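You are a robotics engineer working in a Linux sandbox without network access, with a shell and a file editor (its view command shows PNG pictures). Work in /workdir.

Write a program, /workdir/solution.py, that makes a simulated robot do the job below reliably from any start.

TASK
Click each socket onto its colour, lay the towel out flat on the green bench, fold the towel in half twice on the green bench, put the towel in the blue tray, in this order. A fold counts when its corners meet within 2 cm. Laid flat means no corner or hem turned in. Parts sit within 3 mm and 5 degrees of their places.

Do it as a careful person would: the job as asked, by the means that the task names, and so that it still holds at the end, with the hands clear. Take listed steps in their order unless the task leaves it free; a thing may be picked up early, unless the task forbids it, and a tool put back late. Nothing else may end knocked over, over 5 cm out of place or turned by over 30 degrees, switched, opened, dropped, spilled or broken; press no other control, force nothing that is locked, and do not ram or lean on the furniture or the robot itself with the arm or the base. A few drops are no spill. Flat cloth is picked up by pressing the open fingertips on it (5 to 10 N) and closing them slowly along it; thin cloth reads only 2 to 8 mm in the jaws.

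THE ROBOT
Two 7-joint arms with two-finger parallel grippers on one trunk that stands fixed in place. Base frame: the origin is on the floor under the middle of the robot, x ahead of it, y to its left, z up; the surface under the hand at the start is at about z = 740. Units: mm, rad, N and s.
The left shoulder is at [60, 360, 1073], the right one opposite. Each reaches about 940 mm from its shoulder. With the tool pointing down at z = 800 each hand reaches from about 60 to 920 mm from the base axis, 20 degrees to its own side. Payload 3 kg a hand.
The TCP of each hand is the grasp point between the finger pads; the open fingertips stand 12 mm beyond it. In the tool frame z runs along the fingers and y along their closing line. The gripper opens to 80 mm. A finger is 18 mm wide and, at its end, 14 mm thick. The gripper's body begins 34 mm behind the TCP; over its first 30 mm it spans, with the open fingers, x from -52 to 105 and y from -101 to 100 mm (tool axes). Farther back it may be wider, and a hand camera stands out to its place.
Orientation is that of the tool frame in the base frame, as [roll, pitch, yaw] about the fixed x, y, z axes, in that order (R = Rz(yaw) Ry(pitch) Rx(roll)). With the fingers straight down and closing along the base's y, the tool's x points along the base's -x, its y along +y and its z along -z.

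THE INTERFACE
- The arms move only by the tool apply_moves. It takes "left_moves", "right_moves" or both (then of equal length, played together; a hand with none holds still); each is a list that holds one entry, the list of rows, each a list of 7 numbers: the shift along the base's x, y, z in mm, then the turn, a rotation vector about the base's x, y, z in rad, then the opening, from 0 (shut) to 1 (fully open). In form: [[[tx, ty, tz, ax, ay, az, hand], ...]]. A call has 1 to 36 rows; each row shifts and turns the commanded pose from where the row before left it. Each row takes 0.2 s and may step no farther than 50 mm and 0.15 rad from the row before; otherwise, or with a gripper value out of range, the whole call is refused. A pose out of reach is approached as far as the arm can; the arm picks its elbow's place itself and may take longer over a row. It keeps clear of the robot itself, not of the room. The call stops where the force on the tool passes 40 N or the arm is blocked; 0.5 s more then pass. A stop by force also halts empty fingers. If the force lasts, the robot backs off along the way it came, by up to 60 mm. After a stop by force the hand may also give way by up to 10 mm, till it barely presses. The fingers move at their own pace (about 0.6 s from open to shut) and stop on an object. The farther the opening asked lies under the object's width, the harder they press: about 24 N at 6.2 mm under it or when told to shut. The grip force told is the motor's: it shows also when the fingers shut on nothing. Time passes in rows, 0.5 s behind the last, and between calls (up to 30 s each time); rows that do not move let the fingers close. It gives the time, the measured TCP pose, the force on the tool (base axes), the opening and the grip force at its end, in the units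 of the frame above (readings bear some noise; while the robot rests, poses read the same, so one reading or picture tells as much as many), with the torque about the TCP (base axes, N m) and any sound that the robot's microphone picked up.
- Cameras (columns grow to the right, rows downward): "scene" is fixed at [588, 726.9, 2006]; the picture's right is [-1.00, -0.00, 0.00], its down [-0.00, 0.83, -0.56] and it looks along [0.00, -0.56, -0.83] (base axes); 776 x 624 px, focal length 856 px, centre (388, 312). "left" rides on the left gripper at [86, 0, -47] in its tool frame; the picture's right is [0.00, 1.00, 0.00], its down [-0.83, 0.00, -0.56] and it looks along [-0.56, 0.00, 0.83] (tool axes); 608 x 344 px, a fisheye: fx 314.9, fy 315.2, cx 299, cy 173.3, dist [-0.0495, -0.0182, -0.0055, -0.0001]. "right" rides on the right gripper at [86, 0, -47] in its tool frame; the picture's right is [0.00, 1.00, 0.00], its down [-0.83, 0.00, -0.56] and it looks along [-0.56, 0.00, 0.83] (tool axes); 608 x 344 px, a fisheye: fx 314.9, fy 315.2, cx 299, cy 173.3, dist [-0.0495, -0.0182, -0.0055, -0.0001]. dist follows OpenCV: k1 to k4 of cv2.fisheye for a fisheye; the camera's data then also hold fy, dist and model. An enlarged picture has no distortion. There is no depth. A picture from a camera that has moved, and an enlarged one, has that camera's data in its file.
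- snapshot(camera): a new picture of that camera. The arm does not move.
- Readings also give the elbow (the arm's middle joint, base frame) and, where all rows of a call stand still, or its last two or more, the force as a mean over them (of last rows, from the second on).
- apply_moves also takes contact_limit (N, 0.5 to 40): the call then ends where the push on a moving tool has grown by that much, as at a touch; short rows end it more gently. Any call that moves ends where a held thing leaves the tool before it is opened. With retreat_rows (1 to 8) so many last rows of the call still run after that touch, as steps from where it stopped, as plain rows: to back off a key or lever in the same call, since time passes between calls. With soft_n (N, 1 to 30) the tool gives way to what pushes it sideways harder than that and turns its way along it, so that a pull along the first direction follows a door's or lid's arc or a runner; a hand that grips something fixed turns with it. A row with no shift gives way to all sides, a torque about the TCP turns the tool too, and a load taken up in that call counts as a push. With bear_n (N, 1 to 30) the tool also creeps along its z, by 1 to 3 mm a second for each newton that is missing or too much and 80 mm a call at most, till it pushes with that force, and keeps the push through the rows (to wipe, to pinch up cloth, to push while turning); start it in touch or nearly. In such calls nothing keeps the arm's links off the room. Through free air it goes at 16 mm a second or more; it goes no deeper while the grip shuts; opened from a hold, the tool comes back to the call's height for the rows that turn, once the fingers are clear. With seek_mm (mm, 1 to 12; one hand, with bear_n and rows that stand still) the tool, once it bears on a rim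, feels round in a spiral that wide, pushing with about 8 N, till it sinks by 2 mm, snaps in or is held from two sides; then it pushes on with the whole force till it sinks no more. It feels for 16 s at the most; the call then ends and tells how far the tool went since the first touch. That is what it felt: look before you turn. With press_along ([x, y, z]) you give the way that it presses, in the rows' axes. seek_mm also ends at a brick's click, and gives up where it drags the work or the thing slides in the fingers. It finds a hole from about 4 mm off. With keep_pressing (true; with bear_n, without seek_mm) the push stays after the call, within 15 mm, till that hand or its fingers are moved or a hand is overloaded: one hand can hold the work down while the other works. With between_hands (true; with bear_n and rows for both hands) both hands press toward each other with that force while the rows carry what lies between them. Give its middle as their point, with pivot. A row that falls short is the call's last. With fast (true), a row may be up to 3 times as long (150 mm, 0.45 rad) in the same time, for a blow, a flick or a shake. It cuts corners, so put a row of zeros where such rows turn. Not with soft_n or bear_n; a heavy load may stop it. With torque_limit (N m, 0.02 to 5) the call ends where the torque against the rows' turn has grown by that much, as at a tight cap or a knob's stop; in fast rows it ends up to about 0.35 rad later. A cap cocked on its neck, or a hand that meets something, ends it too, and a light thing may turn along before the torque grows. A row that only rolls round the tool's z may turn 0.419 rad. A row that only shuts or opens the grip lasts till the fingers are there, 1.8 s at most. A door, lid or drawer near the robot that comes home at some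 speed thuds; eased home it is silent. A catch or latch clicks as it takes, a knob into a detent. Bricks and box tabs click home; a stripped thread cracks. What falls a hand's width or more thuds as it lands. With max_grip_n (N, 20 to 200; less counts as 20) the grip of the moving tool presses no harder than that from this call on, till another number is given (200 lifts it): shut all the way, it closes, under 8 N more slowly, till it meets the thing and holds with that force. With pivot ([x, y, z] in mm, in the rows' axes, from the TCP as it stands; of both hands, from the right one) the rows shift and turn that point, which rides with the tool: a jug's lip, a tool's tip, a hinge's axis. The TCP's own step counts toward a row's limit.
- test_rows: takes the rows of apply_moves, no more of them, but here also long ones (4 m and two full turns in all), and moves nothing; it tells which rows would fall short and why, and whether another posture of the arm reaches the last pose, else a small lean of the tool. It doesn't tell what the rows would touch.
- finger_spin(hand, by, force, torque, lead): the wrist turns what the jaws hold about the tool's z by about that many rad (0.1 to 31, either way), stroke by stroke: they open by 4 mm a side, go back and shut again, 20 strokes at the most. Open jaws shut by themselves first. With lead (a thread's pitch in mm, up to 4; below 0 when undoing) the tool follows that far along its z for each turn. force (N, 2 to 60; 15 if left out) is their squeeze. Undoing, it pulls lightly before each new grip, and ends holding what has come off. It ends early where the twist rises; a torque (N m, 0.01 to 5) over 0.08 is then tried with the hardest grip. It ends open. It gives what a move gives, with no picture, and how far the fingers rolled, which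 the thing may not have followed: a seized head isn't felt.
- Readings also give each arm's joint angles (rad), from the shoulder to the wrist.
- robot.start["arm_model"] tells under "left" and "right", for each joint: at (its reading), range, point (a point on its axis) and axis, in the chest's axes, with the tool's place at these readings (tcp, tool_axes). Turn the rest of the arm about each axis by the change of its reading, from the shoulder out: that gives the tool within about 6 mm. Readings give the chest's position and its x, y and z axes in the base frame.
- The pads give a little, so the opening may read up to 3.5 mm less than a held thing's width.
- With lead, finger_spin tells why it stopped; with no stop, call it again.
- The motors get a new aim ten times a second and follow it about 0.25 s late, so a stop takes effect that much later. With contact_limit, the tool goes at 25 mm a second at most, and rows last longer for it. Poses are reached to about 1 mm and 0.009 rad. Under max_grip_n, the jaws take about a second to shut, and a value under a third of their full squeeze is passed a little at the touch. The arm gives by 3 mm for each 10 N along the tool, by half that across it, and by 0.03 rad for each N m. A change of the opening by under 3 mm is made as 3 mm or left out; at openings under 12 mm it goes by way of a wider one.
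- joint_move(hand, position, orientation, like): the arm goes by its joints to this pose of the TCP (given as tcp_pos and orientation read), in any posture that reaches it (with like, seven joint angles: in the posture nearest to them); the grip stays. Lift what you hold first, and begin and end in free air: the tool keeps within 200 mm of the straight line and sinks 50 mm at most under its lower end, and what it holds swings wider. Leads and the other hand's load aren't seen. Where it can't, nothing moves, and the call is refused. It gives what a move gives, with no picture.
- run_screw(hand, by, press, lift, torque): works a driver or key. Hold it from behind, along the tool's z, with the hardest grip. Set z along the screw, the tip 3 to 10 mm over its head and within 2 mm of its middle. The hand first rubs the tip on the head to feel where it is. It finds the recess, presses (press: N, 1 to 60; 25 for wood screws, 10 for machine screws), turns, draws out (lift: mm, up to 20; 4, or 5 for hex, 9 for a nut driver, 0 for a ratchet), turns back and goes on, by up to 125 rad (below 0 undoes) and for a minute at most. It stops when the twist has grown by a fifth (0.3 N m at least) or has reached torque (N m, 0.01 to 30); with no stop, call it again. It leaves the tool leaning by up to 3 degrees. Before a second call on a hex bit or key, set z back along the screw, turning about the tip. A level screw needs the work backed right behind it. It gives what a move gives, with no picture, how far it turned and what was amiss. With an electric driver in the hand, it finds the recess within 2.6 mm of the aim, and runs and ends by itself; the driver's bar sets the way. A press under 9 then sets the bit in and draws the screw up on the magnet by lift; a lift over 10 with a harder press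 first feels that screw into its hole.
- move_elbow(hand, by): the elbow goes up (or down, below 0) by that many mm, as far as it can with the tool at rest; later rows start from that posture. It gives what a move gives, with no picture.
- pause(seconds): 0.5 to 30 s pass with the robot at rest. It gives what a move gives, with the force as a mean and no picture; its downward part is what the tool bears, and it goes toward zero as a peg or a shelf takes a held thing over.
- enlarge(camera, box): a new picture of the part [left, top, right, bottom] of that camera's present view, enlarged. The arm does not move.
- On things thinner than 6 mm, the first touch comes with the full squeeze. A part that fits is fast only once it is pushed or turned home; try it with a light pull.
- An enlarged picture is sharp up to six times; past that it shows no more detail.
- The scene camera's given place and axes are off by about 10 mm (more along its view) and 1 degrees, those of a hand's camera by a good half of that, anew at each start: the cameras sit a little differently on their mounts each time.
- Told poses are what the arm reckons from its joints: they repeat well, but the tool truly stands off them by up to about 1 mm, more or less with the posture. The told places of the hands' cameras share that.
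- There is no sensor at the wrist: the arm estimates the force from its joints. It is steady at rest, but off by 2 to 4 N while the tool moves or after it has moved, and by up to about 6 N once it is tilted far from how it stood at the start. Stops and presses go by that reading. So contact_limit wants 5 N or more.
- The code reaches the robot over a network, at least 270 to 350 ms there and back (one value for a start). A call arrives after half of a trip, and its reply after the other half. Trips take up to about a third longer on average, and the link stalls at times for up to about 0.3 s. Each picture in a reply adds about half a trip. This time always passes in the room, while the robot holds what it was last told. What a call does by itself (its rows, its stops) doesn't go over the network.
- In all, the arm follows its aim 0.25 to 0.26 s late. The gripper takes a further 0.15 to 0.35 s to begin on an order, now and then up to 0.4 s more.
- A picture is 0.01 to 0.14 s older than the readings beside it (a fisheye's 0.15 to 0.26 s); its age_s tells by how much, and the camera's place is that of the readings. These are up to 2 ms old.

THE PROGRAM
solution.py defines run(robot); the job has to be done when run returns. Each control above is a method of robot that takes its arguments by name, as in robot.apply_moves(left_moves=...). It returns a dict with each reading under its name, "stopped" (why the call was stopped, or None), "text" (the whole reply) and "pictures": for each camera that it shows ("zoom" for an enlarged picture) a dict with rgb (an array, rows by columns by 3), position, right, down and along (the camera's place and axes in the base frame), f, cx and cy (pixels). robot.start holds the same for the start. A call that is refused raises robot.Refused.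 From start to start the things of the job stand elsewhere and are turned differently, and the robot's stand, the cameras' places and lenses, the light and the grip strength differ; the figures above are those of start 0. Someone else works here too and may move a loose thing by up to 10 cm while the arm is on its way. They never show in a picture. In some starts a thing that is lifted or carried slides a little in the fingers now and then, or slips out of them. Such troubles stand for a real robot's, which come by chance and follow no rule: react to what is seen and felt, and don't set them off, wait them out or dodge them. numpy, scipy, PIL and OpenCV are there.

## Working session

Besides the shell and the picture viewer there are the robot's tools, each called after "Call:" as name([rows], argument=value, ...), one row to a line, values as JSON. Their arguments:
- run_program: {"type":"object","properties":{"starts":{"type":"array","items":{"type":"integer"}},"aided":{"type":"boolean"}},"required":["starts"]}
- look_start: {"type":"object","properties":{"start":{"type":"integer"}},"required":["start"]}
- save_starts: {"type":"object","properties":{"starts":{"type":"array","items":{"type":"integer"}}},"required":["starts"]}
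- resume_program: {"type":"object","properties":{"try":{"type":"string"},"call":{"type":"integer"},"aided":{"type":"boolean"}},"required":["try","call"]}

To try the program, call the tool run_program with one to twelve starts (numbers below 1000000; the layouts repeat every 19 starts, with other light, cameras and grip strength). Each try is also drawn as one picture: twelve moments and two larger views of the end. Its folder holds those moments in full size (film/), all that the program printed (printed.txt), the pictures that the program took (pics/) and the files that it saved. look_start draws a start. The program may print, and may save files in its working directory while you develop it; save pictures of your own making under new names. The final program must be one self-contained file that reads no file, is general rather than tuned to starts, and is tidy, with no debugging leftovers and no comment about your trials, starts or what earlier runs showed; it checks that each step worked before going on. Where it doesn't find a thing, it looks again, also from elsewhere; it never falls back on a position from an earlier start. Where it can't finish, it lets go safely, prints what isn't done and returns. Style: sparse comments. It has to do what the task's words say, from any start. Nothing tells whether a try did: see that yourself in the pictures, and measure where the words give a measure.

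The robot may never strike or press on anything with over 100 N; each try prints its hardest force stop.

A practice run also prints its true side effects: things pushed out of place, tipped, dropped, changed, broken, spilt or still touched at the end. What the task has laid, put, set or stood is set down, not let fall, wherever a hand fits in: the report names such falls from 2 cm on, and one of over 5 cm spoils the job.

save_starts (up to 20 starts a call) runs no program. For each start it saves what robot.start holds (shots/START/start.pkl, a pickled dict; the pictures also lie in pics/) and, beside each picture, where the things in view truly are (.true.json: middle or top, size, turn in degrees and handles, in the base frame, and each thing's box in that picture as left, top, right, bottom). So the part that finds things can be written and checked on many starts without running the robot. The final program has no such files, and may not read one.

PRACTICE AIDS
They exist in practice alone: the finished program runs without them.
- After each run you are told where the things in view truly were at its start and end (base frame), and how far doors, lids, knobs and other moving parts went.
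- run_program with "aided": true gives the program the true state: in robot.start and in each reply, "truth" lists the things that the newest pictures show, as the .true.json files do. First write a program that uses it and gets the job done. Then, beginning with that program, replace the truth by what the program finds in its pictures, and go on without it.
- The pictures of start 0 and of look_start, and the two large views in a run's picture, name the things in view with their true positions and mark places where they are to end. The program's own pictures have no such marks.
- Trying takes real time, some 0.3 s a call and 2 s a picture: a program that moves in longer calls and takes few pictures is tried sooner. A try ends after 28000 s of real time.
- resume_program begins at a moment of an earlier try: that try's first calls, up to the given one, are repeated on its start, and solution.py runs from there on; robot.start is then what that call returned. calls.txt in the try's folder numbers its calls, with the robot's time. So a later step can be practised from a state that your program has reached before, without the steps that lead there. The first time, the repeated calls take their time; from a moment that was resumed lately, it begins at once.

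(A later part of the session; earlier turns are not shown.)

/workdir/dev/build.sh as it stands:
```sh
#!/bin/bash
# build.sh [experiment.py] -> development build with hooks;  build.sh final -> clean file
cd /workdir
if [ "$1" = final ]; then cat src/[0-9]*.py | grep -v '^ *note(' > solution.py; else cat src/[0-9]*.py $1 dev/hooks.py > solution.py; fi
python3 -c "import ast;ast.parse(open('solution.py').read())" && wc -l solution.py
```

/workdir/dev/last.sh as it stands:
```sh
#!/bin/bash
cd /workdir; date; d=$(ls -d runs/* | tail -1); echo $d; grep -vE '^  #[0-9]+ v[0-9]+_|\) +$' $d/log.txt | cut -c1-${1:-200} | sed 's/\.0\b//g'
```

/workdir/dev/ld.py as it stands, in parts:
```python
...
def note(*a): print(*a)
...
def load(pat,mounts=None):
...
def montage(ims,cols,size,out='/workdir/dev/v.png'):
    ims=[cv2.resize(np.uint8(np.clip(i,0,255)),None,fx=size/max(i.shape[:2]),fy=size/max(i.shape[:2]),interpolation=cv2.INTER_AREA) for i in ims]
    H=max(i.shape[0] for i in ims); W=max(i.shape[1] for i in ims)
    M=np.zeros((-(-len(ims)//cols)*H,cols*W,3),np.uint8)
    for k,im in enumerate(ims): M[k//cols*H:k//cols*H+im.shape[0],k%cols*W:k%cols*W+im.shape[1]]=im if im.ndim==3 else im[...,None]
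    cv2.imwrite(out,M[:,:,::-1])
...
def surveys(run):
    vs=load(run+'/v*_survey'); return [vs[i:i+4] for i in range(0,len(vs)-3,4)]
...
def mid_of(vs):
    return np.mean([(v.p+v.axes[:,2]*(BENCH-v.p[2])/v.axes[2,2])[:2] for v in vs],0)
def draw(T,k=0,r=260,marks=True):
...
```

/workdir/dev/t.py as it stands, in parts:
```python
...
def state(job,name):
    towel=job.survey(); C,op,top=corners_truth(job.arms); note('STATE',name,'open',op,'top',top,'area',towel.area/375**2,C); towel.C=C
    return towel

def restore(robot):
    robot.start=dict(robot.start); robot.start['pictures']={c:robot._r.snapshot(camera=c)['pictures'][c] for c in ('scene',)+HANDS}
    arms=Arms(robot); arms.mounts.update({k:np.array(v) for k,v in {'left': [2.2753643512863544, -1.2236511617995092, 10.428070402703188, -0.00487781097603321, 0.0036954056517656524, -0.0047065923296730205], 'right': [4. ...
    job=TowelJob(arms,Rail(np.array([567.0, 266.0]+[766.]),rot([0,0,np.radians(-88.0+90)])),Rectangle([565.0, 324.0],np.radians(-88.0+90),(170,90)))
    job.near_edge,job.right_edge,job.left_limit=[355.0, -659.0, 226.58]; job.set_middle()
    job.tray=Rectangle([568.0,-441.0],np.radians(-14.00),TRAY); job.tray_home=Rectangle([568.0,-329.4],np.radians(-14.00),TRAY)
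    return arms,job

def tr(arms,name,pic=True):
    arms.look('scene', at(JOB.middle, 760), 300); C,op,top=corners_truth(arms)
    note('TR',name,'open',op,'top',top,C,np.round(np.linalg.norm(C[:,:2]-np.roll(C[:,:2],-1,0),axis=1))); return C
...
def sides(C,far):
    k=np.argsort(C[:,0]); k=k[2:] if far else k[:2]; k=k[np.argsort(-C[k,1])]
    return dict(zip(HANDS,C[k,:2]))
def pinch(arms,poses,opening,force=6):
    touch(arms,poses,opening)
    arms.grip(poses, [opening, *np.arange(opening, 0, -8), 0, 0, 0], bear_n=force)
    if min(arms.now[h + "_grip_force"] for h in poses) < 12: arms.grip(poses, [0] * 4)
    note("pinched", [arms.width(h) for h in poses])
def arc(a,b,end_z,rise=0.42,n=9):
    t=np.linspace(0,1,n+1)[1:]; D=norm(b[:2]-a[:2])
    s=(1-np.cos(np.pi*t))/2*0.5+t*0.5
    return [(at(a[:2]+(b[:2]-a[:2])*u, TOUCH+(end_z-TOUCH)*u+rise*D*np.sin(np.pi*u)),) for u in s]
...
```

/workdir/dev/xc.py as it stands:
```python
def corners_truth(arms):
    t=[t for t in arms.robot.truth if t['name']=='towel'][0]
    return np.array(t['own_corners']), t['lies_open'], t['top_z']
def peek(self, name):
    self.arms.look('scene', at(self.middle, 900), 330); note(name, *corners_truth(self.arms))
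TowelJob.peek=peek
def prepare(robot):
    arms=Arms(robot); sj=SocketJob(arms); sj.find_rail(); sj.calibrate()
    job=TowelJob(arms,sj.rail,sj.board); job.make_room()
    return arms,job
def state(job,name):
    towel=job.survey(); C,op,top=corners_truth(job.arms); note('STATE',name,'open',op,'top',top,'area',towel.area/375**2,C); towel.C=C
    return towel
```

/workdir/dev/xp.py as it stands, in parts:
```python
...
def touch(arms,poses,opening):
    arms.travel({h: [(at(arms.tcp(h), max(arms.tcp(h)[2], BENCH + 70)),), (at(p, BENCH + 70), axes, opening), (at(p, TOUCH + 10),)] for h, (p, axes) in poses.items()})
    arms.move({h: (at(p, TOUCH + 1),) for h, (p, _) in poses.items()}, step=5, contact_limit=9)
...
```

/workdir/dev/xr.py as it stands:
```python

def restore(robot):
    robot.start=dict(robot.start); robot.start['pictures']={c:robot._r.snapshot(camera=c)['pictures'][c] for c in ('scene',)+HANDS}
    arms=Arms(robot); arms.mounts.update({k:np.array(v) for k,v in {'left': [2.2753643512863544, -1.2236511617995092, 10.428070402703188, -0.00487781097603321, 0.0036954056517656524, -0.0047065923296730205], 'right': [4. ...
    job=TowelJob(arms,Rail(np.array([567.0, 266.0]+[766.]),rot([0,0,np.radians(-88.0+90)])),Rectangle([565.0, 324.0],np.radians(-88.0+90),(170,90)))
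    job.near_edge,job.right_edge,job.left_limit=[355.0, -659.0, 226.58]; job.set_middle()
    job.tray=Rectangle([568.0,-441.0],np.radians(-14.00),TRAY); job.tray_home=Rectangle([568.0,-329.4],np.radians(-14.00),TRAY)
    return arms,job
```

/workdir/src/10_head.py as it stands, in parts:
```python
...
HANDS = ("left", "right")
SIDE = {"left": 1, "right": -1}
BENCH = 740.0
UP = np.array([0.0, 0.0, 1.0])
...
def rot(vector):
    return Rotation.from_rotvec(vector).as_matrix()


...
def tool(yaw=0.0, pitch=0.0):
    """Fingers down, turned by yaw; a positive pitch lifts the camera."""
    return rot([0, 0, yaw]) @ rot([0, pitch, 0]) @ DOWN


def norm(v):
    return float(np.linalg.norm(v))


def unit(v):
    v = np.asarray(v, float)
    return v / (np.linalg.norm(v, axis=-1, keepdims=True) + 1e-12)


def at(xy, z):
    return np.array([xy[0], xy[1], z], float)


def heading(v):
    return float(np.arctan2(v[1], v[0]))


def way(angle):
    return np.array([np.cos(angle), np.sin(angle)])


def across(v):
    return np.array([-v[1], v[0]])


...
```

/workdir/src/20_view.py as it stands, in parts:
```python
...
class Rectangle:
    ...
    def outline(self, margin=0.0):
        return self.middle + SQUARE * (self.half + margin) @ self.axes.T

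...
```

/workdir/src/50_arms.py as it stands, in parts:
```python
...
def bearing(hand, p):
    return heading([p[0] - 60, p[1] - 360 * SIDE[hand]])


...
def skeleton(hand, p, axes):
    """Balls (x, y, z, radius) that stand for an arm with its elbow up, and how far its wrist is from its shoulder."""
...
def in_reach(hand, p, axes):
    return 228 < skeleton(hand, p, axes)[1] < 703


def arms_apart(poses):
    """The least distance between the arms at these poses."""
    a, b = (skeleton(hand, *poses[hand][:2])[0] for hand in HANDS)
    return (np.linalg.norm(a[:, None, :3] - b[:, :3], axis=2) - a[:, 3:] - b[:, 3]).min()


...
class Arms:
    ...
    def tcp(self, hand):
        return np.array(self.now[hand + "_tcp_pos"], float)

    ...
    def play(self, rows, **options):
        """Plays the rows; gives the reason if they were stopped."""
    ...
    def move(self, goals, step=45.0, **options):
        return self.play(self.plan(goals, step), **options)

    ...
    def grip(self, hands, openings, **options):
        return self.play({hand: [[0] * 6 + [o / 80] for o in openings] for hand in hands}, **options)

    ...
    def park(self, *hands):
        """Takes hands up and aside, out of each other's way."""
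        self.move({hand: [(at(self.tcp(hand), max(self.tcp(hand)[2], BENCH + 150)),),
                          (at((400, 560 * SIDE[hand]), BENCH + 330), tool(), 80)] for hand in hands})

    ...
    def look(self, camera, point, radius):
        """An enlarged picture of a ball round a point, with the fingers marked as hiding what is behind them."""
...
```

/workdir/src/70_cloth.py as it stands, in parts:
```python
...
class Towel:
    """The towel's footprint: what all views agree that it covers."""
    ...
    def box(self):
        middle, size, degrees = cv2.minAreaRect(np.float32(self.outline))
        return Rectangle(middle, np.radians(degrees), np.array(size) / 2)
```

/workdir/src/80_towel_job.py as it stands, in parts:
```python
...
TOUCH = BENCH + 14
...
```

Call:
resume_program(try="017_start13", call=162, aided=true)

```text
start 13: the program ran to its end; ended at 380 s after 30 calls; force stops 0; side effects: towel tray was pushed out of place; picture: runs/018_start13/film.png
truly, at the start (base frame, mm): socket rail middle [567.0, 266.0, 763.0], turned -88.0 degrees; banded socket middle [473.0, 328.0, 768.0], turned -43.0 degrees; banded socket middle [581.0, 314.0, 768.0], turned -178.0 degrees; banded socket middle [732.0, 360.0, 768.0], turned -90.0 degrees; banded socket middle [666.0, 349.0, 768.0], turned 136.0 degrees; banded socket middle [592.0, 442.0, 750.0], turned -162.0 degrees; banded socket middle [548.0, 406.0, 768.0], turned 83.0 degrees; banded socket middle [673.0, 403.0, 768.0], turned -176.0 degrees; banded socket middle [487.0, 453.0, 754.0], turned -169.0 degrees; towel middle [610.0, -14.0, 761.0], its own corners [[638.0, -51.0, 741.0], [716.0, 42.0, 744.0], [564.0, 52.0, 741.0], [540.0, -132.0, 741.0]],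 26% lying open; green bench top [770.0, -10.0, 740.0], turned -90.0 degrees; towel tray top [568.0, -329.0, 744.0], turned -104.0 degrees; blue tray middle [568.0, -329.0, 755.0], turned -104.0 degrees; socket board middle [565.0, 324.0, 746.0], turned -88.0 degrees
truly, at the end (base frame, mm): socket rail middle [567.0, 266.0, 763.0], turned -88.0 degrees; banded socket middle [473.0, 328.0, 768.0], turned -43.0 degrees; banded socket middle [611.0, 392.0, 768.0], turned -177.0 degrees; banded socket middle [732.0, 360.0, 768.0], turned -90.0 degrees; banded socket middle [666.0, 349.0, 768.0], turned 136.0 degrees; banded socket middle [592.0, 442.0, 750.0], turned -162.0 degrees; banded socket middle [548.0, 406.0, 768.0], turned 83.0 degrees; banded socket middle [673.0, 403.0, 768.0], turned -176.0 degrees; banded socket middle [487.0, 453.0, 754.0], turned -169.0 degrees; towel middle [522.0, -30.0, 743.0], its own corners [[448.0, -219.0, 741.0], [449.0, -213.0, 767.0], [420.0, 155.0, 743.0], [437.0, 154.0, 741.0]], 50% lying open; green bench top [770.0, -10.0, 740.0], turned -90.0 degrees; towel tray top [567.0, -441.0, 744.0], turned -104.0 degrees; socket board middle [565.0, 324.0, 746.0], turned -88.0 degrees
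```

```bash
cd /workdir; dev/last.sh; python3 - <<'E'
exec(open('dev/ld.py').read())
r=os.path.basename(sorted(glob.glob('runs/*'))[-1])
ims=[v.img for v in load(r+'/v*_run')+load(r+'/v*_closeups')]
for vs in surveys(r):
    T=Towel(vs,mid_of(vs)); ims+=[draw(T,1,r=230),draw(T,2,r=230,marks=False)]
montage(ims,4,380)
E
```

```text
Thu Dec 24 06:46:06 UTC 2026
runs/018_start13
TR start open 0.99 top 748.00 [[431,-217,741],[801,-214,741],[800,153,748],[431,153,741]] [370,367,369,370]
pinched (2.50 2.50)
TR pinched open 0.95 top 759.00 [[449,-218,741],[787,-214,741],[787,155,741],[449,155,741]] [338,369,338,373]
TR arrived open 0.49 top 766.00 [[446,-218,741],[465,-217,749],[466,155,747],[443,154,741]] [19,372,23,372]
TR opened open 0.51 top 782.00 [[447,-219,741],[473,-199,769],[465,142,782],[444,154,741]] [33,341,24,373]
TR released open 0.50 top 767.00 [[448,-219,741],[449,-213,767],[420,155,743],[437,154,741]] [6,369,17,373]
STATE f1 open 0.50 top 767.00 area 0.49 [[448,-219,741],[449,-213,767],[420,155,743],[437,154,741]]
real time 126.05
```

View /workdir/dev/v.png

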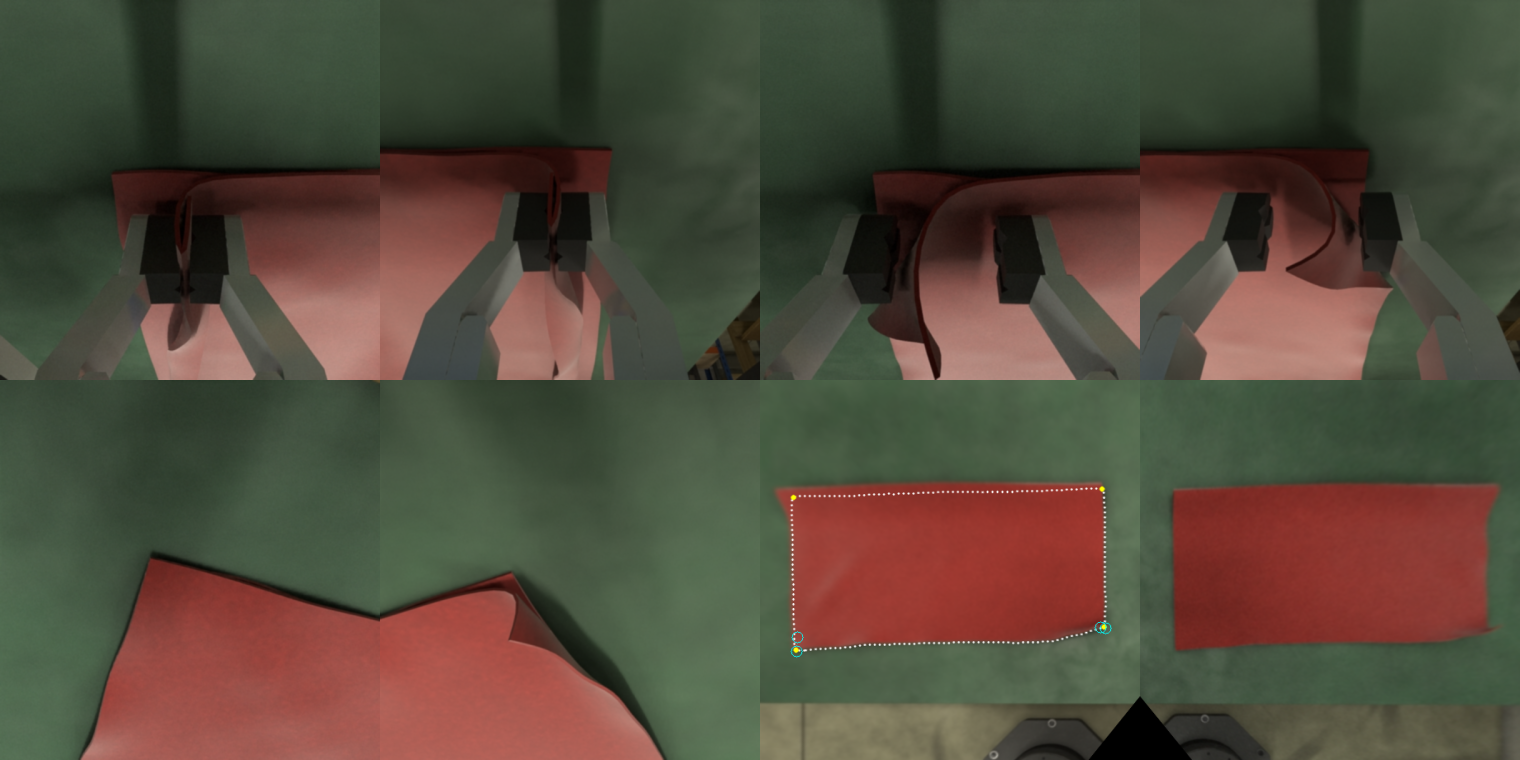

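```bash
cd /workdir; cat >> dev/xp.py <<'E'
def fold1(arms,C):
    N=sides(C,False); F=sides(C,True)
    poses={'left':(F['left']+[-15,-15],tool(-1.571)),'right':(F['right']+[-15,15],tool(1.571))}
    pinch(arms,poses,40)
    arms.move({h:arc(arms.tcp(h),N[h]+[15+41,-SIDE[h]*15],TOUCH+10) for h in HANDS}); tr(arms,'arrived')
    arms.grip(HANDS,[30])
    arms.move({h:(arms.tcp(h)+[-55,0,-4],) for h in HANDS},step=10)
    arms.move({h:(at(arms.tcp(h),BENCH+70),) for h in HANDS},step=25); return tr(arms,'fold1')
def show(job,name):
    T=state(job,name); b=T.box(); note('BOX',b.middle,b.half*2,b.angle*57.3); return T
E
cat > dev/x7.py <<'E'
def run(robot):
    global JOB
    arms,job=restore(robot); JOB=job
    C=fold1(arms,tr(arms,'start'))
    T=show(job,'f1'); b=T.box(); O=b.outline(); k=np.argsort(O[:,1]); R=O[k[:2]].mean(0); L=O[k[2:]].mean(0); d=unit(L-R)
    arms.park('left')
    pinch(arms,{'right':(R+15*d,tool(heading(d)-np.pi/2))},40); tr(arms,'pinched2'); arms.look('right',arms.tcp('right'),110)
    path=arc(arms.tcp('right'),L-(15+41)*d,TOUCH+14)
    arms.move({'right':path[:5]}); tr(arms,'mid'); arms.look('right',arms.tcp('right'),150)
    arms.move({'right':path[5:]}); tr(arms,'arrived2'); arms.look('right',arms.tcp('right'),110)
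    arms.grip(['right'],[30]); arms.look('right',arms.tcp('right'),110)
    arms.move({'right':(arms.tcp('right')+at(55*d,-4),)},step=10)
    arms.move({'right':(at(arms.tcp('right'),BENCH+70),)},step=25); C=tr(arms,'fold2'); arms.look('right',arms.tcp('right'),150)
    show(job,'f2')
E
cat dev/xc.py dev/xr.py dev/xp.py dev/x7.py > dev/t.py; dev/build.sh dev/t.py; cat > dev/pics.py <<'E'
exec(open('/workdir/dev/ld.py').read())
r=os.path.basename(sorted(glob.glob('/workdir/runs/*'))[-1])
ims=[]
for v in load(r+'/v*'):
    if v.name.endswith(tuple(x+'.pkl' for x in sys.argv[1].split(','))): ims.append(v.img)
for vs in surveys(r):
    T=Towel(vs,mid_of(vs)); ims+=[draw(T,1,r=210)]
montage(ims,4,int(sys.argv[2]) if len(sys.argv)>2 else 330)
E
```

```text
1494 solution.py
```

Call:
resume_program(try="017_start13", call=162, aided=true)

```text
start 13: the program ran to its end; ended at 410 s after 43 calls; force stops 0; side effects: towel tray was pushed out of place; picture: runs/019_start13/film.png
truly, at the start (base frame, mm): socket rail middle [567.0, 266.0, 763.0], turned -88.0 degrees; banded socket middle [473.0, 328.0, 768.0], turned -43.0 degrees; banded socket middle [581.0, 314.0, 768.0], turned -178.0 degrees; banded socket middle [732.0, 360.0, 768.0], turned -90.0 degrees; banded socket middle [666.0, 349.0, 768.0], turned 136.0 degrees; banded socket middle [592.0, 442.0, 750.0], turned -162.0 degrees; banded socket middle [548.0, 406.0, 768.0], turned 83.0 degrees; banded socket middle [673.0, 403.0, 768.0], turned -176.0 degrees; banded socket middle [487.0, 453.0, 754.0], turned -169.0 degrees; towel middle [610.0, -14.0, 761.0], its own corners [[638.0, -51.0, 741.0], [716.0, 42.0, 744.0], [564.0, 52.0, 741.0], [540.0, -132.0, 741.0]],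 26% lying open; green bench top [770.0, -10.0, 740.0], turned -90.0 degrees; towel tray top [568.0, -329.0, 744.0], turned -104.0 degrees; blue tray middle [568.0, -329.0, 755.0], turned -104.0 degrees; socket board middle [565.0, 324.0, 746.0], turned -88.0 degrees
truly, at the end (base frame, mm): socket rail middle [567.0, 266.0, 763.0], turned -88.0 degrees; banded socket middle [473.0, 328.0, 768.0], turned -43.0 degrees; banded socket middle [611.0, 392.0, 768.0], turned -177.0 degrees; banded socket middle [732.0, 360.0, 768.0], turned -90.0 degrees; banded socket middle [666.0, 349.0, 768.0], turned 136.0 degrees; banded socket middle [592.0, 442.0, 750.0], turned -162.0 degrees; banded socket middle [548.0, 406.0, 768.0], turned 83.0 degrees; banded socket middle [673.0, 403.0, 768.0], turned -176.0 degrees; banded socket middle [487.0, 453.0, 754.0], turned -169.0 degrees; towel middle [519.0, 16.0, 748.0], its own corners [[395.0, -96.0, 741.0], [470.0, 49.0, 745.0], [443.0, 130.0, 743.0], [441.0, 134.0, 741.0]], 33% lying open; green bench top [770.0, -10.0, 740.0], turned -90.0 degrees; towel tray top [567.0, -441.0, 744.0], turned -104.0 degrees; socket board middle [565.0, 324.0, 746.0], turned -88.0 degrees
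```

```bash
cd /workdir; dev/last.sh; python3 dev/pics.py run
```

```text
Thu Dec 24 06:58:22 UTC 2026
runs/019_start13
TR start open 0.99 top 748.00 [[431,-217,741],[801,-214,741],[800,153,748],[431,153,741]] [370,367,369,370]
pinched (2.50 2.50)
TR arrived open 0.53 top 766.00 [[445,-217,741],[486,-219,749],[487,151,761],[445,156,741]] [41,370,42,373]
TR fold1 open 0.53 top 756.00 [[445,-217,741],[450,-216,754],[446,151,745],[446,156,741]] [5,367,5,373]
STATE f1 open 0.53 top 756.00 area 0.51 [[445,-217,741],[450,-216,754],[446,151,745],[446,156,741]]
BOX [536,-30.9] [192,381] 0.00
pinched (2.60)
TR pinched2 open 0.48 top 761.00 [[452,-239,741],[473,-241,747],[442,129,744],[441,134,741]] [21,371,5,373]
TR mid open 0.38 top 889.00 [[407,-158,741],[480,-73,885],[442,129,744],[441,134,741]] [112,206,5,294]
TR arrived2 open 0.33 top 792.00 [[395,-96,741],[477,45,779],[442,130,743],[441,134,741]] [163,92,4,235]
TR fold2 open 0.33 top 783.00 [[395,-96,741],[470,49,745],[443,130,743],[441,134,741]] [163,85,4,235]
STATE f2 open 0.33 top 783.00 area 0.32 [[395,-96,741],[470,49,745],[443,130,743],[441,134,741]]
BOX [511.9,-1.3] [278.3,225.6] 88.26
real time 113.59
```

View /workdir/dev/v.png

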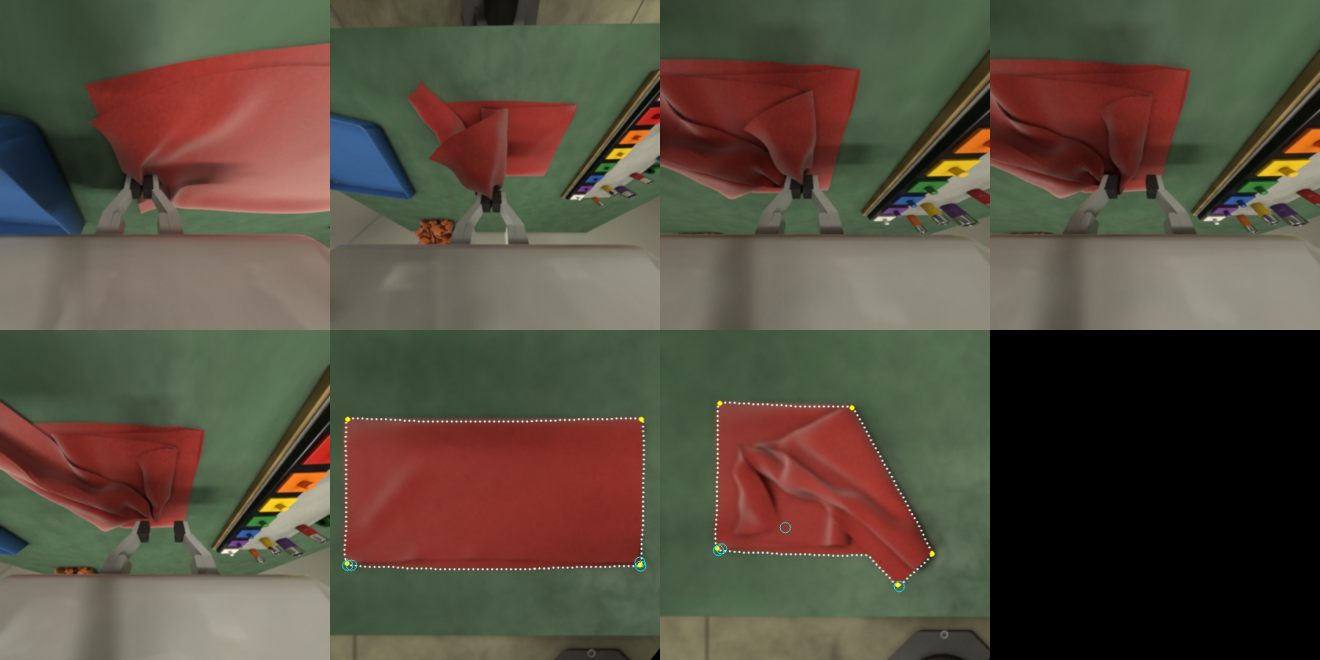

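```bash
cd /workdir; grep -E "bear_n" runs/019_start13/log.txt | cut -c1-150; python3 - <<'E'
exec(open('dev/ld.py').read())
for near,lim in ((265,22),(265,80),(265,163),(315,73),(315,214),(365,104),(365,230)):
    m=np.array([near+215,lim-255.])
    out=[]
    for r in (110,140):
      for lo,hi in ((0,90),(0,-90),(-20,70),(-45,45)):
        best=99; reach=True
        for a in np.radians(np.linspace(lo,hi,7)):
            P={h:(at(m+SIDE[h]*r*way(a+np.pi/2),TOUCH),tool(a-SIDE[h]*1.571)) for h in HANDS}
            best=min(best,arms_apart(P)); reach&=all(in_reach(h,*P[h]) for h in HANDS)
        out.append('%4.0f%s'%(best,' ' if reach else '!'))
    f=[]
    for lean in (0,0.1,0.2):
      for x in (near+60,near+400):
        P={h:(at([x,m[1]+SIDE[h]*75],TOUCH),tool(-SIDE[h]*1.571,-lean)) for h in HANDS}
        f.append('%4.0f%s'%(arms_apart(P),' ' if all(in_reach(h,*P[h]) for h in HANDS) else '!'))
    print(near,lim,*out,'| fold',*f)
print(tool(-1.571,-0.2)[:,2], tool(-1.571)[:,0])
E
```

```text
  #4 t=354 9 {'bear_n': 6} (l [786.0,137.8,753.7] (-2 -1 6) 2.50 27) (r [786.5,-198.0,753.8] (1 1 6) 2.50 33)  
  #20 t=387 9 {'bear_n': 6} (r [536.4,-206.7,758.4] (-1 1 7) 2.60 14)  
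265 22  -18    31!    6    44    23    71!   50    91  | fold   26!   26!   66!   66!   90!   90 
265 80  -12    25    16    53    27    65    61    99  | fold   26    26    66!   66    90!   90 
265 163   -3    17    29    67    36    57    76    99  | fold   26    26    66    66    90    90 
315 73  -24    18!    9    51    15    53!   51    99  | fold   26    26!   66    66!   90    90!
315 214   -6     4    32    71    30    39    78    99  | fold   26    26    66    66    90    90 
365 104  -31     7!    9    54     0    39!   48    99  | fold   26    26!   66    66!   90    90!
365 230  -14    -7    28    70    16    23    72    99  | fold   26    26    66    66    90    90 
[-0.   -0.2  -0.98] [0. 1. 0.]
```

```bash
cd /workdir; cat >> dev/xp.py <<'E'
def shove(arms,poses,centre,goal,turn,opening=80,force=5):
    touch(arms,poses,opening)
    n=int(np.ceil(max(norm(goal-centre)/10,abs(turn)/0.08)))
    rows={}
    for h,(p,axes) in poses.items():
        pts=[at(centre+(goal-centre)*t,0)+rot(turn*t*UP)@at(p[:2]-centre,0) for t in np.linspace(0,1,n+1)]
        rows[h]=[[0]*6+[opening/80]]*2+[[*(b-a),0,0,turn/n,opening/80] for a,b in zip(pts,pts[1:])]
    arms.play(rows,bear_n=force)
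    arms.move({h:(at(arms.tcp(h),BENCH+70),) for h in poses},step=25)
def ends(T):
    O=T.box().outline(); k=np.argsort(O[:,0]); f=O[k[2:]]; n=O[k[:2]]
    return dict(zip(HANDS,n[np.argsort(-n[:,1])])),dict(zip(HANDS,f[np.argsort(-f[:,1])]))
E
cat > dev/x7.py <<'E'
def run(robot):
    global JOB
    arms,job=restore(robot); JOB=job
    C=fold1(arms,tr(arms,'start'))
    m=np.array([536.,-31])
    shove(arms,{h:(m+[0,140*SIDE[h]],tool(-1.571*SIDE[h])) for h in HANDS},m,np.array([590.,0]),-np.pi/2); tr(arms,'turned')
    T=show(job,'turned'); N,F=ends(T)
    tilt=0.08
    poses={h:(F[h]+[-17,-SIDE[h]*17],rot([0,tilt,0]).T@tool(-1.571*SIDE[h],-0.08)) for h in HANDS}
    note('finger z',[poses[h][1][2,1]*np.sign(poses[h][1][0,1]) for h in HANDS])
    pinch(arms,poses,44); tr(arms,'pinched2')
    for h in HANDS: arms.look(h,arms.tcp(h),55)
    arms.move({h:arc(arms.tcp(h),N[h]+[15+44,-SIDE[h]*17],TOUCH+14) for h in HANDS}); tr(arms,'arrived')
    for h in HANDS: arms.look(h,arms.tcp(h),55)
    arms.grip(HANDS,[30])
    for h in HANDS: arms.look(h,arms.tcp(h),55)
    arms.move({h:(arms.tcp(h)+[-55,0,-2],) for h in HANDS},step=10)
    arms.move({h:(at(arms.tcp(h),BENCH+70),) for h in HANDS},step=25); tr(arms,'fold2')
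    show(job,'f2')
E
python3 - <<'E'
exec(open('dev/ld.py').read())
A=rot([0,0.08,0]).T@tool(-1.571,-0.08); print(A[2,1]*np.sign(A[0,1]))
E
```

```text
0.07991469231163108
```

```bash
cd /workdir; sed -i 's/rot(\[0,tilt,0\]).T@/rot([0,tilt,0])@/' dev/x7.py; cat dev/xc.py dev/xr.py dev/xp.py dev/x7.py > dev/t.py; dev/build.sh dev/t.py
```

```text
1511 solution.py
```

Call:
resume_program(try="017_start13", call=162, aided=true)

```text
start 13: the program ran to its end; ended at 378 s after 25 calls; force stops 0; side effects: towel tray was pushed out of place; picture: runs/020_start13/film.png
truly, at the start (base frame, mm): socket rail middle [567.0, 266.0, 763.0], turned -88.0 degrees; banded socket middle [473.0, 328.0, 768.0], turned -43.0 degrees; banded socket middle [581.0, 314.0, 768.0], turned -178.0 degrees; banded socket middle [732.0, 360.0, 768.0], turned -90.0 degrees; banded socket middle [666.0, 349.0, 768.0], turned 136.0 degrees; banded socket middle [592.0, 442.0, 750.0], turned -162.0 degrees; banded socket middle [548.0, 406.0, 768.0], turned 83.0 degrees; banded socket middle [673.0, 403.0, 768.0], turned -176.0 degrees; banded socket middle [487.0, 453.0, 754.0], turned -169.0 degrees; towel middle [610.0, -14.0, 761.0], its own corners [[638.0, -51.0, 741.0], [716.0, 42.0, 744.0], [564.0, 52.0, 741.0], [540.0, -132.0, 741.0]], 26% lying open; green bench top [770.0, -10.0, 740.0], turned -90.0 degrees; towel tray top [568.0, -329.0, 744.0], turned -104.0 degrees; blue tray middle [568.0, -329.0, 755.0], turned -104.0 degrees; socket board middle [565.0, 324.0, 746.0], turned -88.0 degrees
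truly, at the end (base frame, mm): socket rail middle [567.0, 266.0, 763.0], turned -88.0 degrees; banded socket middle [473.0, 328.0, 768.0], turned -43.0 degrees; banded socket middle [611.0, 392.0, 768.0], turned -177.0 degrees; banded socket middle [732.0, 360.0, 768.0], turned -90.0 degrees; banded socket middle [666.0, 349.0, 768.0], turned 136.0 degrees; banded socket middle [592.0, 442.0, 750.0], turned -162.0 degrees; banded socket middle [548.0, 406.0, 768.0], turned 83.0 degrees; banded socket middle [673.0, 403.0, 768.0], turned -176.0 degrees; banded socket middle [487.0, 453.0, 754.0], turned -169.0 degrees; towel middle [591.0, 4.0, 742.0], its own corners [[400.0, 79.0, 741.0], [403.0, 71.0, 759.0], [767.0, 107.0, 744.0], [771.0, 108.0, 741.0]], 51% lying open; green bench top [770.0, -10.0, 740.0], turned -90.0 degrees; towel tray top [567.0, -441.0, 744.0], turned -104.0 degrees; socket board middle [565.0, 324.0, 746.0], turned -88.0 degrees
TOUCH + 10),)] for h, (p, axes) in poses.items()})
    ~~~~~~~~~~~^^^^^^^^^^^^^^^^^^^^^^^^^^^^^^^^^^^^^^^^^^^^^^^^^^^^^^^^^^^^^^^^^^^^^^^^^^^^^^^^^^^^^^^^^^^^^^^^^^^^^^^^^^^^^^^^^^^^^^^^^^^^^^^^^^^^^^^^^^^^^^^^^^^^^^^^
  File "solution.py", line 669, in travel
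    raise Trouble(f"a hand did not get through: {stopped or 'out of reach'}")
<run_path>.Trouble: a hand did not get through: out of reach
```

```bash
cd /workdir; dev/last.sh; grep -E "bear_n" $(ls -d runs/* | tail -1)/log.txt | cut -c1-150; python3 dev/pics.py run
```

```text
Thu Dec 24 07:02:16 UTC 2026
runs/020_start13
TR start open 0.99 top 748.00 [[431,-217,741],[801,-214,741],[800,153,748],[431,153,741]] [370,367,369,370]
pinched (2.60 2.50)
TR arrived open 0.53 top 767.00 [[445,-217,741],[487,-218,749],[487,151,760],[444,156,741]] [42,369,43,373]
TR fold1 open 0.51 top 756.00 [[446,-218,741],[451,-216,754],[437,150,745],[436,155,741]] [5,366,5,373]
  #13 t=369 22 {'bear_n': 5} (l [731.4,4.3,755.5] (0 1 0) 80.00 0) (r [451.3,-8.3,754.8] (-1 1 3) 80.00 0) stopped in row 22 (right hand): the arm was blocked; the commanded pose is now the measured o
TR turned open 0.51 top 759.00 [[400,79,741],[403,71,759],[767,107,744],[771,108,741]] [9,366,4,372]
STATE turned open 0.51 top 759.00 area 0.51 [[400,79,741],[403,71,759],[767,107,744],[771,108,741]]
BOX [592.7,3.7] [377.2,194.5] 4.38
finger z (-0.08 -0.08)
Traceback (most recent call last):
  File "solution.py", line 1509, in run
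    try: _run(_Spy(robot))
         ~~~~^^^^^^^^^^^^^
  File "solution.py", line 1462, in run
    pinch(arms,poses,44); tr(arms,'pinched2')
    ~~~~~^^^^^^^^^^^^^^^
  File "solution.py", line 1417, in pinch
    touch(arms,poses,opening)
    ~~~~~^^^^^^^^^^^^^^^^^^^^
  File "solution.py", line 1406, in touch
    arms.travel({h: [(at(arms.tcp(h), max(arms.tcp(h)[2], BENCH + 70)),), (at(p, BENCH + 70), axes, opening), (at(p, TOUCH + 10),)] for h, (p, axes) in poses.items()})
    ~~~~~~~~~~~^^^^^^^^^^^^^^^^^^^^^^^^^^^^^^^^^^^^^^^^^^^^^^^^^^^^^^^^^^^^^^^^^^^^^^^^^^^^^^^^^^^^^^^^^^^^^^^^^^^^^^^^^^^^^^^^^^^^^^^^^^^^^^^^^^^^^^^^^^^^^^^^^^^^^^^^
  File "solution.py", line 669, in travel
    raise Trouble(f"a hand did not get through: {stopped or 'out of reach'}")
<run_path>.Trouble: a hand did not get through: out of reach

real time 90.37
  #4 t=350 9 {'bear_n': 6} (l [785.7,137.7,753.6] (-3 1 8) 2.60 22) (r [786.4,-198.5,753.8] (0 0 6) 2.50 32)  
  #13 t=369 22 {'bear_n': 5} (l [731.4,4.3,755.5] (0 1 0) 80.00 0) (r [451.3,-8.3,754.8] (-1 1 3) 80.00 0) stopped in row 22 (right hand): the arm was
```

View /workdir/dev/v.png

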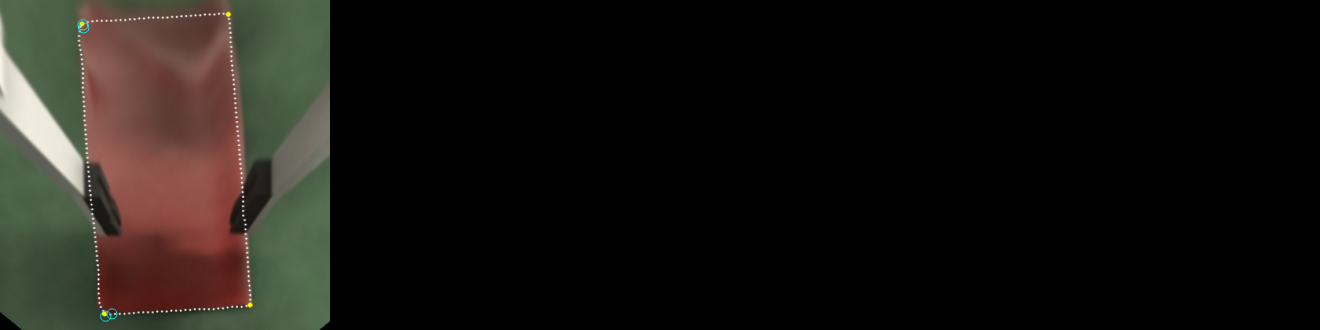

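```bash
cd /workdir; sed -n '/#11 /,$p' runs/020_start13/log.txt | grep '#' | cut -c1-260; python3 - <<'E'
exec(open('dev/ld.py').read())
for v in load('020_start13/v*')[3:]:
    n=v.now; print(v.name[-14:],[ (np.array(n[h+'_joint angles']),n[h+'_elbow']) for h in HANDS])
print(load('020_start13/v*')[3].now['text'][:600])
P={h:(at([590+SIDE[h]*140,0],TOUCH),tool(-1.571-SIDE[h]*1.571)) for h in HANDS}; print(arms_apart(P))
E
```

```text
  #11 t=363 6  (l [536.4,109.0,764.2] (-2 1 -1) 80.00 0) (r [535.9,-170.5,763.5] (1 1 0) 80.00 0)  
  #12 t=364 2 {'contact_limit': 9} (l [536.4,108.6,755.4] (-1 0 0) 80.00 0) (r [536.4,-171.4,756.0] (1 0 0) 80.00 0)  
  #13 t=369 22 {'bear_n': 5} (l [731.4,4.3,755.5] (0 1 0) 80.00 0) (r [451.3,-8.3,754.8] (-1 1 3) 80.00 0) stopped in row 22 (right hand): the arm was blocked; the commanded pose is now the measured one 
  #14 t=371 3  (l [730.9,3.7,791.5] (0 -1 -1) 80.00 0) (r [451.1,-8.4,787.2] (0 1 1) 80.00 0)  
  #15 v004_tr scene
  #16 t=372 9  (l [730.7,3.5,825.2] (0 0 -1) 80.00 0) (r [451.0,-8.2,794.4] (0 0 0) 80.00 0)  
  #17 v005_survey left
  #18 v006_survey right
  #19 t=374 19  (l [730.8,3.9,843.1] (-2 -1 -1) 80.00 0) (r [451.3,-8.3,821.9] (0 0 -1) 80.00 0)  
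  #20 v007_survey left
  #21 v008_survey right
  #22 t=378 15  (l [732.8,11.2,839.7] (0 0 0) 44.00 0) (r [454.3,-8.6,822.1] (-1 0 0) 44.00 0)  
13/v004_tr.pkl [(array([-2.45, -1.06,  2.83,  1.17,  0.33,  0.94, -2.78]), [317.9, 179.1, 1157.0]), (array([ 1.62,  0.7 , -0.81,  2.22,  0.93,  0.61,  0.1 ]), [108.0, -110.9, 1278.9])]
005_survey.pkl [(array([-2.4 , -1.02,  2.75,  1.19,  0.4 ,  1.  , -2.81]), [308.1, 172.9, 1174.0]), (array([ 1.63,  0.68, -0.83,  2.23,  0.91,  0.62,  0.11]), [105.9, -114.1, 1283.1])]
006_survey.pkl [(array([-2.4 , -1.02,  2.75,  1.19,  0.4 ,  1.  , -2.81]), [308.1, 172.9, 1174.0]), (array([ 1.63,  0.68, -0.83,  2.23,  0.91,  0.62,  0.11]), [105.9, -114.1, 1283.1])]
007_survey.pkl [(array([-2.39, -0.99,  2.74,  1.2 ,  0.4 ,  1.02, -2.81]), [304.9, 174.1, 1183.1]), (array([ 1.68,  0.62, -0.89,  2.25,  0.83,  0.65,  0.15]), [99.0, -128.0, 1300.0])]
008_survey.pkl [(array([-2.39, -0.99,  2.74,  1.2 ,  0.4 ,  1.02, -2.81]), [304.9, 174.1, 1183.1]), (array([ 1.68,  0.62, -0.89,  2.25,  0.83,  0.65,  0.15]), [99.0, -128.0, 1300.0])]
clock: 370.6
left_tcp_pos: [730.9, 3.7, 791.5]
left_orientation: [3.137, -0.005, 0.023]
left_wrist_force: [0.1, -0.7, -1.4]
left_moment: [-0.02, -0.07, 0.11]
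left_gripper_width: 80.0
left_grip_force: 0.0
left_joint angles: [-2.452, -1.065, 2.834, 1.171, 0.333, 0.944, -2.78]
left_elbow: [317.9, 179.1, 1157.0]
right_tcp_pos: [451.1, -8.4, 787.2]
right_orientation: [-3.137, 0.009, -3.128]
right_wrist_force: [0.3, 1.2, 0.8]
right_moment: [-0.14, -0.16, 0.07]
right_gripper_width: 80.0
right_grip_force: 0.1
right_joint angles: [1.616, 0.698, -0.81, 2.218, 0.925, 0.607, 0.098]
right_elbow: [108.0, -1
15.621467163736185
```

```bash
cd /workdir; python3 - <<'E'
import pickle,glob,numpy as np
for r in sorted(glob.glob('runs/01[126]_start*')):
    s={'left':'','right':''}
    for f in sorted(glob.glob(r+'/v*.pkl'))[::2]:
        n=pickle.load(open(f,'rb'))['now']
        for h in s:
            q=n[h+'_joint angles']; s[h]+='.-+*#'[min(int(abs(q[2])/0.6),4)]
    print(r[5:]); print('  L',s['left']); print('  R',s['right'])
st=pickle.load(open('shots/0/start.pkl','rb'))
for j in st['arm_model']['left']['joints']: print(j)
E
```

```text
011_start1
  L ...............................-.-------..-..-..-..-..-..-..-..-........
  R ........................................................................
011_start11
  L .......................--..-.-.......
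  R .....................................
011_start12
  L .....+**-++*******+++-++*-++++*****+***-++
  R ..........................................
011_start6
  L ................................
  R ................................
011_start9
  L .................----.....-............-
  R ........................................
012_start0
  L ..........-------***
  R ....................
012_start12
  L ..............------
  R ....................
012_start2
  L ............----
  R ................
012_start4
  L ............----+-*--
  R ...............--.-**
012_start7
  L ...................
  R ...................
012_start8
  L ..................--
  R ...................-
016_start12
  L ...............----.------------*-*-#*-*-#*-*-
  R ......................---**-+-+--+-+*-+-+*-+-+
016_start13
  L ............----*-----***-*-**-*--***#####*-*-
  R .......................-.--**-*-*--+-+*-+*-+-+
016_start15
  L ...............----------.----**#****#***-***
  R ...............-#*-**-+-+-**-+-+*-+-+*-+-+--+
016_start17
  L ............------------#-#-----#-#*#*#*#
  R ................--+-+-+-+-+-+-+-+-+-*-*-*
016_start4
  L ............--.--#*****#*-*-*-*-*-**-*-*-*-
  R .................-*-*-**-*-*-*-*-*+-+-+-+-+
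016_start8
  L ........................................
  R ............++++++-+-+-+-+-+-+-+-+-+-+-+
016_start9
  L ............------*##**#***##*#*****##*##+*-+*
  R ..................--+-****+*********-+--+***.*Traceback (most recent call last):
  File "<stdin>", line 10, in <module>
KeyError: 'joints'
```

```bash
cd /workdir; python3 - <<'E'
exec(open('dev/ld.py').read())
st=pickle.load(open('shots/0/start.pkl','rb'))
m=st['arm_model']['left']
print(m if not isinstance(m,dict) else {k:v for k,v in m.items()})
for r in ['016_start13','016_start4','016_start9','016_start15']:
    s={'left':[],'right':[]}
    for f in sorted(glob.glob('runs/'+r+'/v*.pkl'))[20::2]:
        n=pickle.load(open(f,'rb'))['now']
        for h in s:
            p=np.array(n[h+'_tcp_pos']); A=Rotation.from_euler('xyz',n[h+'_orientation']).as_matrix()
            sk,span=skeleton(h,p,A); el=sk[39,:3]; d=np.array(n[h+'_elbow'])-el
            inward=-SIDE[h]*across(way(bearing(h,p)))
            s[h].append(int(np.sign(d[:2]@inward)*norm(d)))
    print(r); print(' L',*s['left']); print(' R',*s['right'])
for f in sorted(glob.glob('runs/016_start13/v*.pkl'))[30:70:2]:
    n=pickle.load(open(f,'rb'))['now']; print(f[-14:-4],np.round(n['left_tcp_pos']),np.array(n['left_joint angles']),np.round(n['left_elbow']))
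E
```

```text
{'at': [0.06632, -0.30142, 0.08604, 2.57942, 0.03281, 0.86272, 0.12671], 'range': [[-2.86234, 2.86234], [-1.72788, 1.72788], [-2.86234, 2.86234], [0.10472, 3.03687], [-2.86234, 2.86234], [-0.57596, 3.12414], [-3.64774, 2.07694]], 'point': [[60.0, 360.0, 0.0], [60.0, 360.0, 0.0], [-33.6, 366.2, 301.8], [44.2, 353.9, 326.2], [386.5, 307.6, 139.1], [386.5, 307.6, 139.1], [473.8, 296.5, 32.1]], 'axis': [[0.0, 0.0, -1.0], [0.0663, 0.9978, 0.0], [0.2962, -0.0197, -0.9549], [0.1479, 0.9887, 0.0255], [-0.7536, 0.096, 0.6503], [0.1268, 0.9919, 0.0005], [-0.0001, -0.0005, 1.0]], 'slides': [False, False, False, False, False, False, False], 'tcp': [473.8, 296.5, -67.9], 'tool_axes': [[-1.0, 0.0005, -0.0001], [0.0005, 1.0, 0.0005], [0.0001, 0.0005, -1.0]]}
016_start13
 L 47 73 -57 78 -85 132 -153 -93 156 -100 167 186 80 -110 102 242 102 238 70 95 222 88 192 221 81 -113 65 -87 128 64 -87 79 97 225 98 228
 R -15 0 10 -3 -13 14 -29 -30 26 -46 36 -81 -69 55 -78 63 -145 -124 -90 -165 -140 -182 -147 -213 -230 -173 -244 -176 -233 -260 -183 -175 -265 -182 -268 -187
016_start4
 L -42 40 -52 57 -34 -65 73 58 -74 75 -107 77 -109 100 87 201 90 220 92 217 87 205 94 235 266 98 248 101 262 108 275 113 285
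 R 17 -5 2 3 14 -15 14 -171 -142 -158 -136 -144 -125 -181 -134 -120 -168 -142 -172 -144 -159 -137 -166 -141 -220 -326 -219 -323 -220 -338 -222 -357 -230
016_start9
 L 46 -70 -56 64 -80 100 -54 -117 -112 59 -63 59 68 -68 73 -77 63 63 -61 66 -67 71 -74 60 76 -87 61 -59 66 61 -59 -142 -150 -193 -133 -133
 R -5 -19 25 1 -12 11 30 -93 43 -228 -202 98 229 -79 242 -95 123 227 -79 217 -71 229 -76 -100 219 -71 -218 -199 88 -251 -224 230 -81 -168 -148 -106
016_start15
 L 44 -25 -47 50 -50 56 124 -54 62 -75 94 -75 92 -76 89 -113 -102 151 -103 149 74 -83 119 77 -88 77 -86 118 81 -96 91 175 -127 73 -84
 R -5 -9 41 -1 -85 39 220 275 84 218 -69 -327 -274 -327 -276 153 232 -78 -333 -281 -164 -130 -180 -162 -120 -160 -120 -185 -165 -131 -170 -138 -238 -195 -171
031_survey [ 455.  125. 1106.] [-0.52 -0.51  0.93  2.28  0.43  1.22 -0.71] [  -5.  248. 1373.]
/v033_peek [ 415.  138. 1126.] [-1.65  0.64  2.37  2.35 -0.45  1.3  -0.62] [ 107.  506. 1362.]
035_survey [ 720.  112. 1107.] [-0.28  0.71  0.98  1.25 -0.58  1.47 -1.72] [ 310.  360. 1283.]
037_survey [ 455.  126. 1107.] [-0.61 -0.58  0.99  2.27  0.5   1.26 -0.77] [ -11.  227. 1363.]
039_survey [ 720.  113. 1107.] [-0.31  0.74  1.05  1.24 -0.63  1.49 -1.7 ] [ 314.  366. 1278.]
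041_survey [ 456.  125. 1107.] [-0.65 -0.61  1.02  2.26  0.53  1.28 -0.8 ] [ -13.  216. 1357.]
/v043_peek [ 416.  140. 1125.] [-0.51 -0.72  0.87  2.34  0.54  1.36 -1.49] [ -56.  223. 1346.]
045_survey [ 719.  112. 1107.] [-2.19 -0.66  2.26  1.26  0.49  1.44 -2.24] [ 248.  206. 1291.]
047_survey [ 456.  125. 1107.] [-1.67  0.45  2.31  2.28 -0.36  1.19 -0.07] [ 112.  455. 1381.]
049_survey [ 719.  112. 1107.] [-2.11 -0.74  2.08  1.25  0.64  1.49 -2.31] [ 246.  188. 1279.]
051_survey [ 456.  126. 1107.] [-0.85 -0.84  1.11  2.24  0.74  1.42 -0.96] [ -23.  152. 1311.]
053_survey [ 719.  113. 1106.] [-2.11 -0.74  2.08  1.25  0.64  1.49 -2.31] [ 246.  188. 1278.]
055_survey [ 456.  126. 1107.] [-0.84 -0.83  1.1   2.24  0.73  1.42 -0.95] [ -23.  156. 1314.]
/v057_peek [ 765.  134. 1125.] [-2.35 -0.9   2.1   0.88  0.74  1.66 -1.51] [ 303.  215. 1237.]
059_survey [ 719.  111. 1107.] [-2.13 -0.72  2.13  1.25  0.59  1.48 -2.29] [ 247.  193. 1282.]
061_survey [ 456.  126. 1107.] [-0.8  -0.78  1.09  2.25  0.69  1.37 -0.92] [ -24.  170. 1325.]
063_survey [ 719.  112. 1106.] [-2.15 -0.69  2.19  1.26  0.54  1.46 -2.27] [ 247.  199. 1286.]
065_survey [ 456.  125. 1107.] [-0.72 -0.69  1.06  2.26  0.61  1.31 -0.85] [ -19.  195. 1343.]
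/v067_peek [ 415.  134. 1124.] [-0.62 -0.81  0.94  2.32  0.63  1.42 -0.76] [ -61.  193. 1326.]
069_survey [ 720.  112. 1105.] [-2.19 -0.66  2.26  1.26  0.5   1.44 -2.25] [ 249.  206. 1291.]
```

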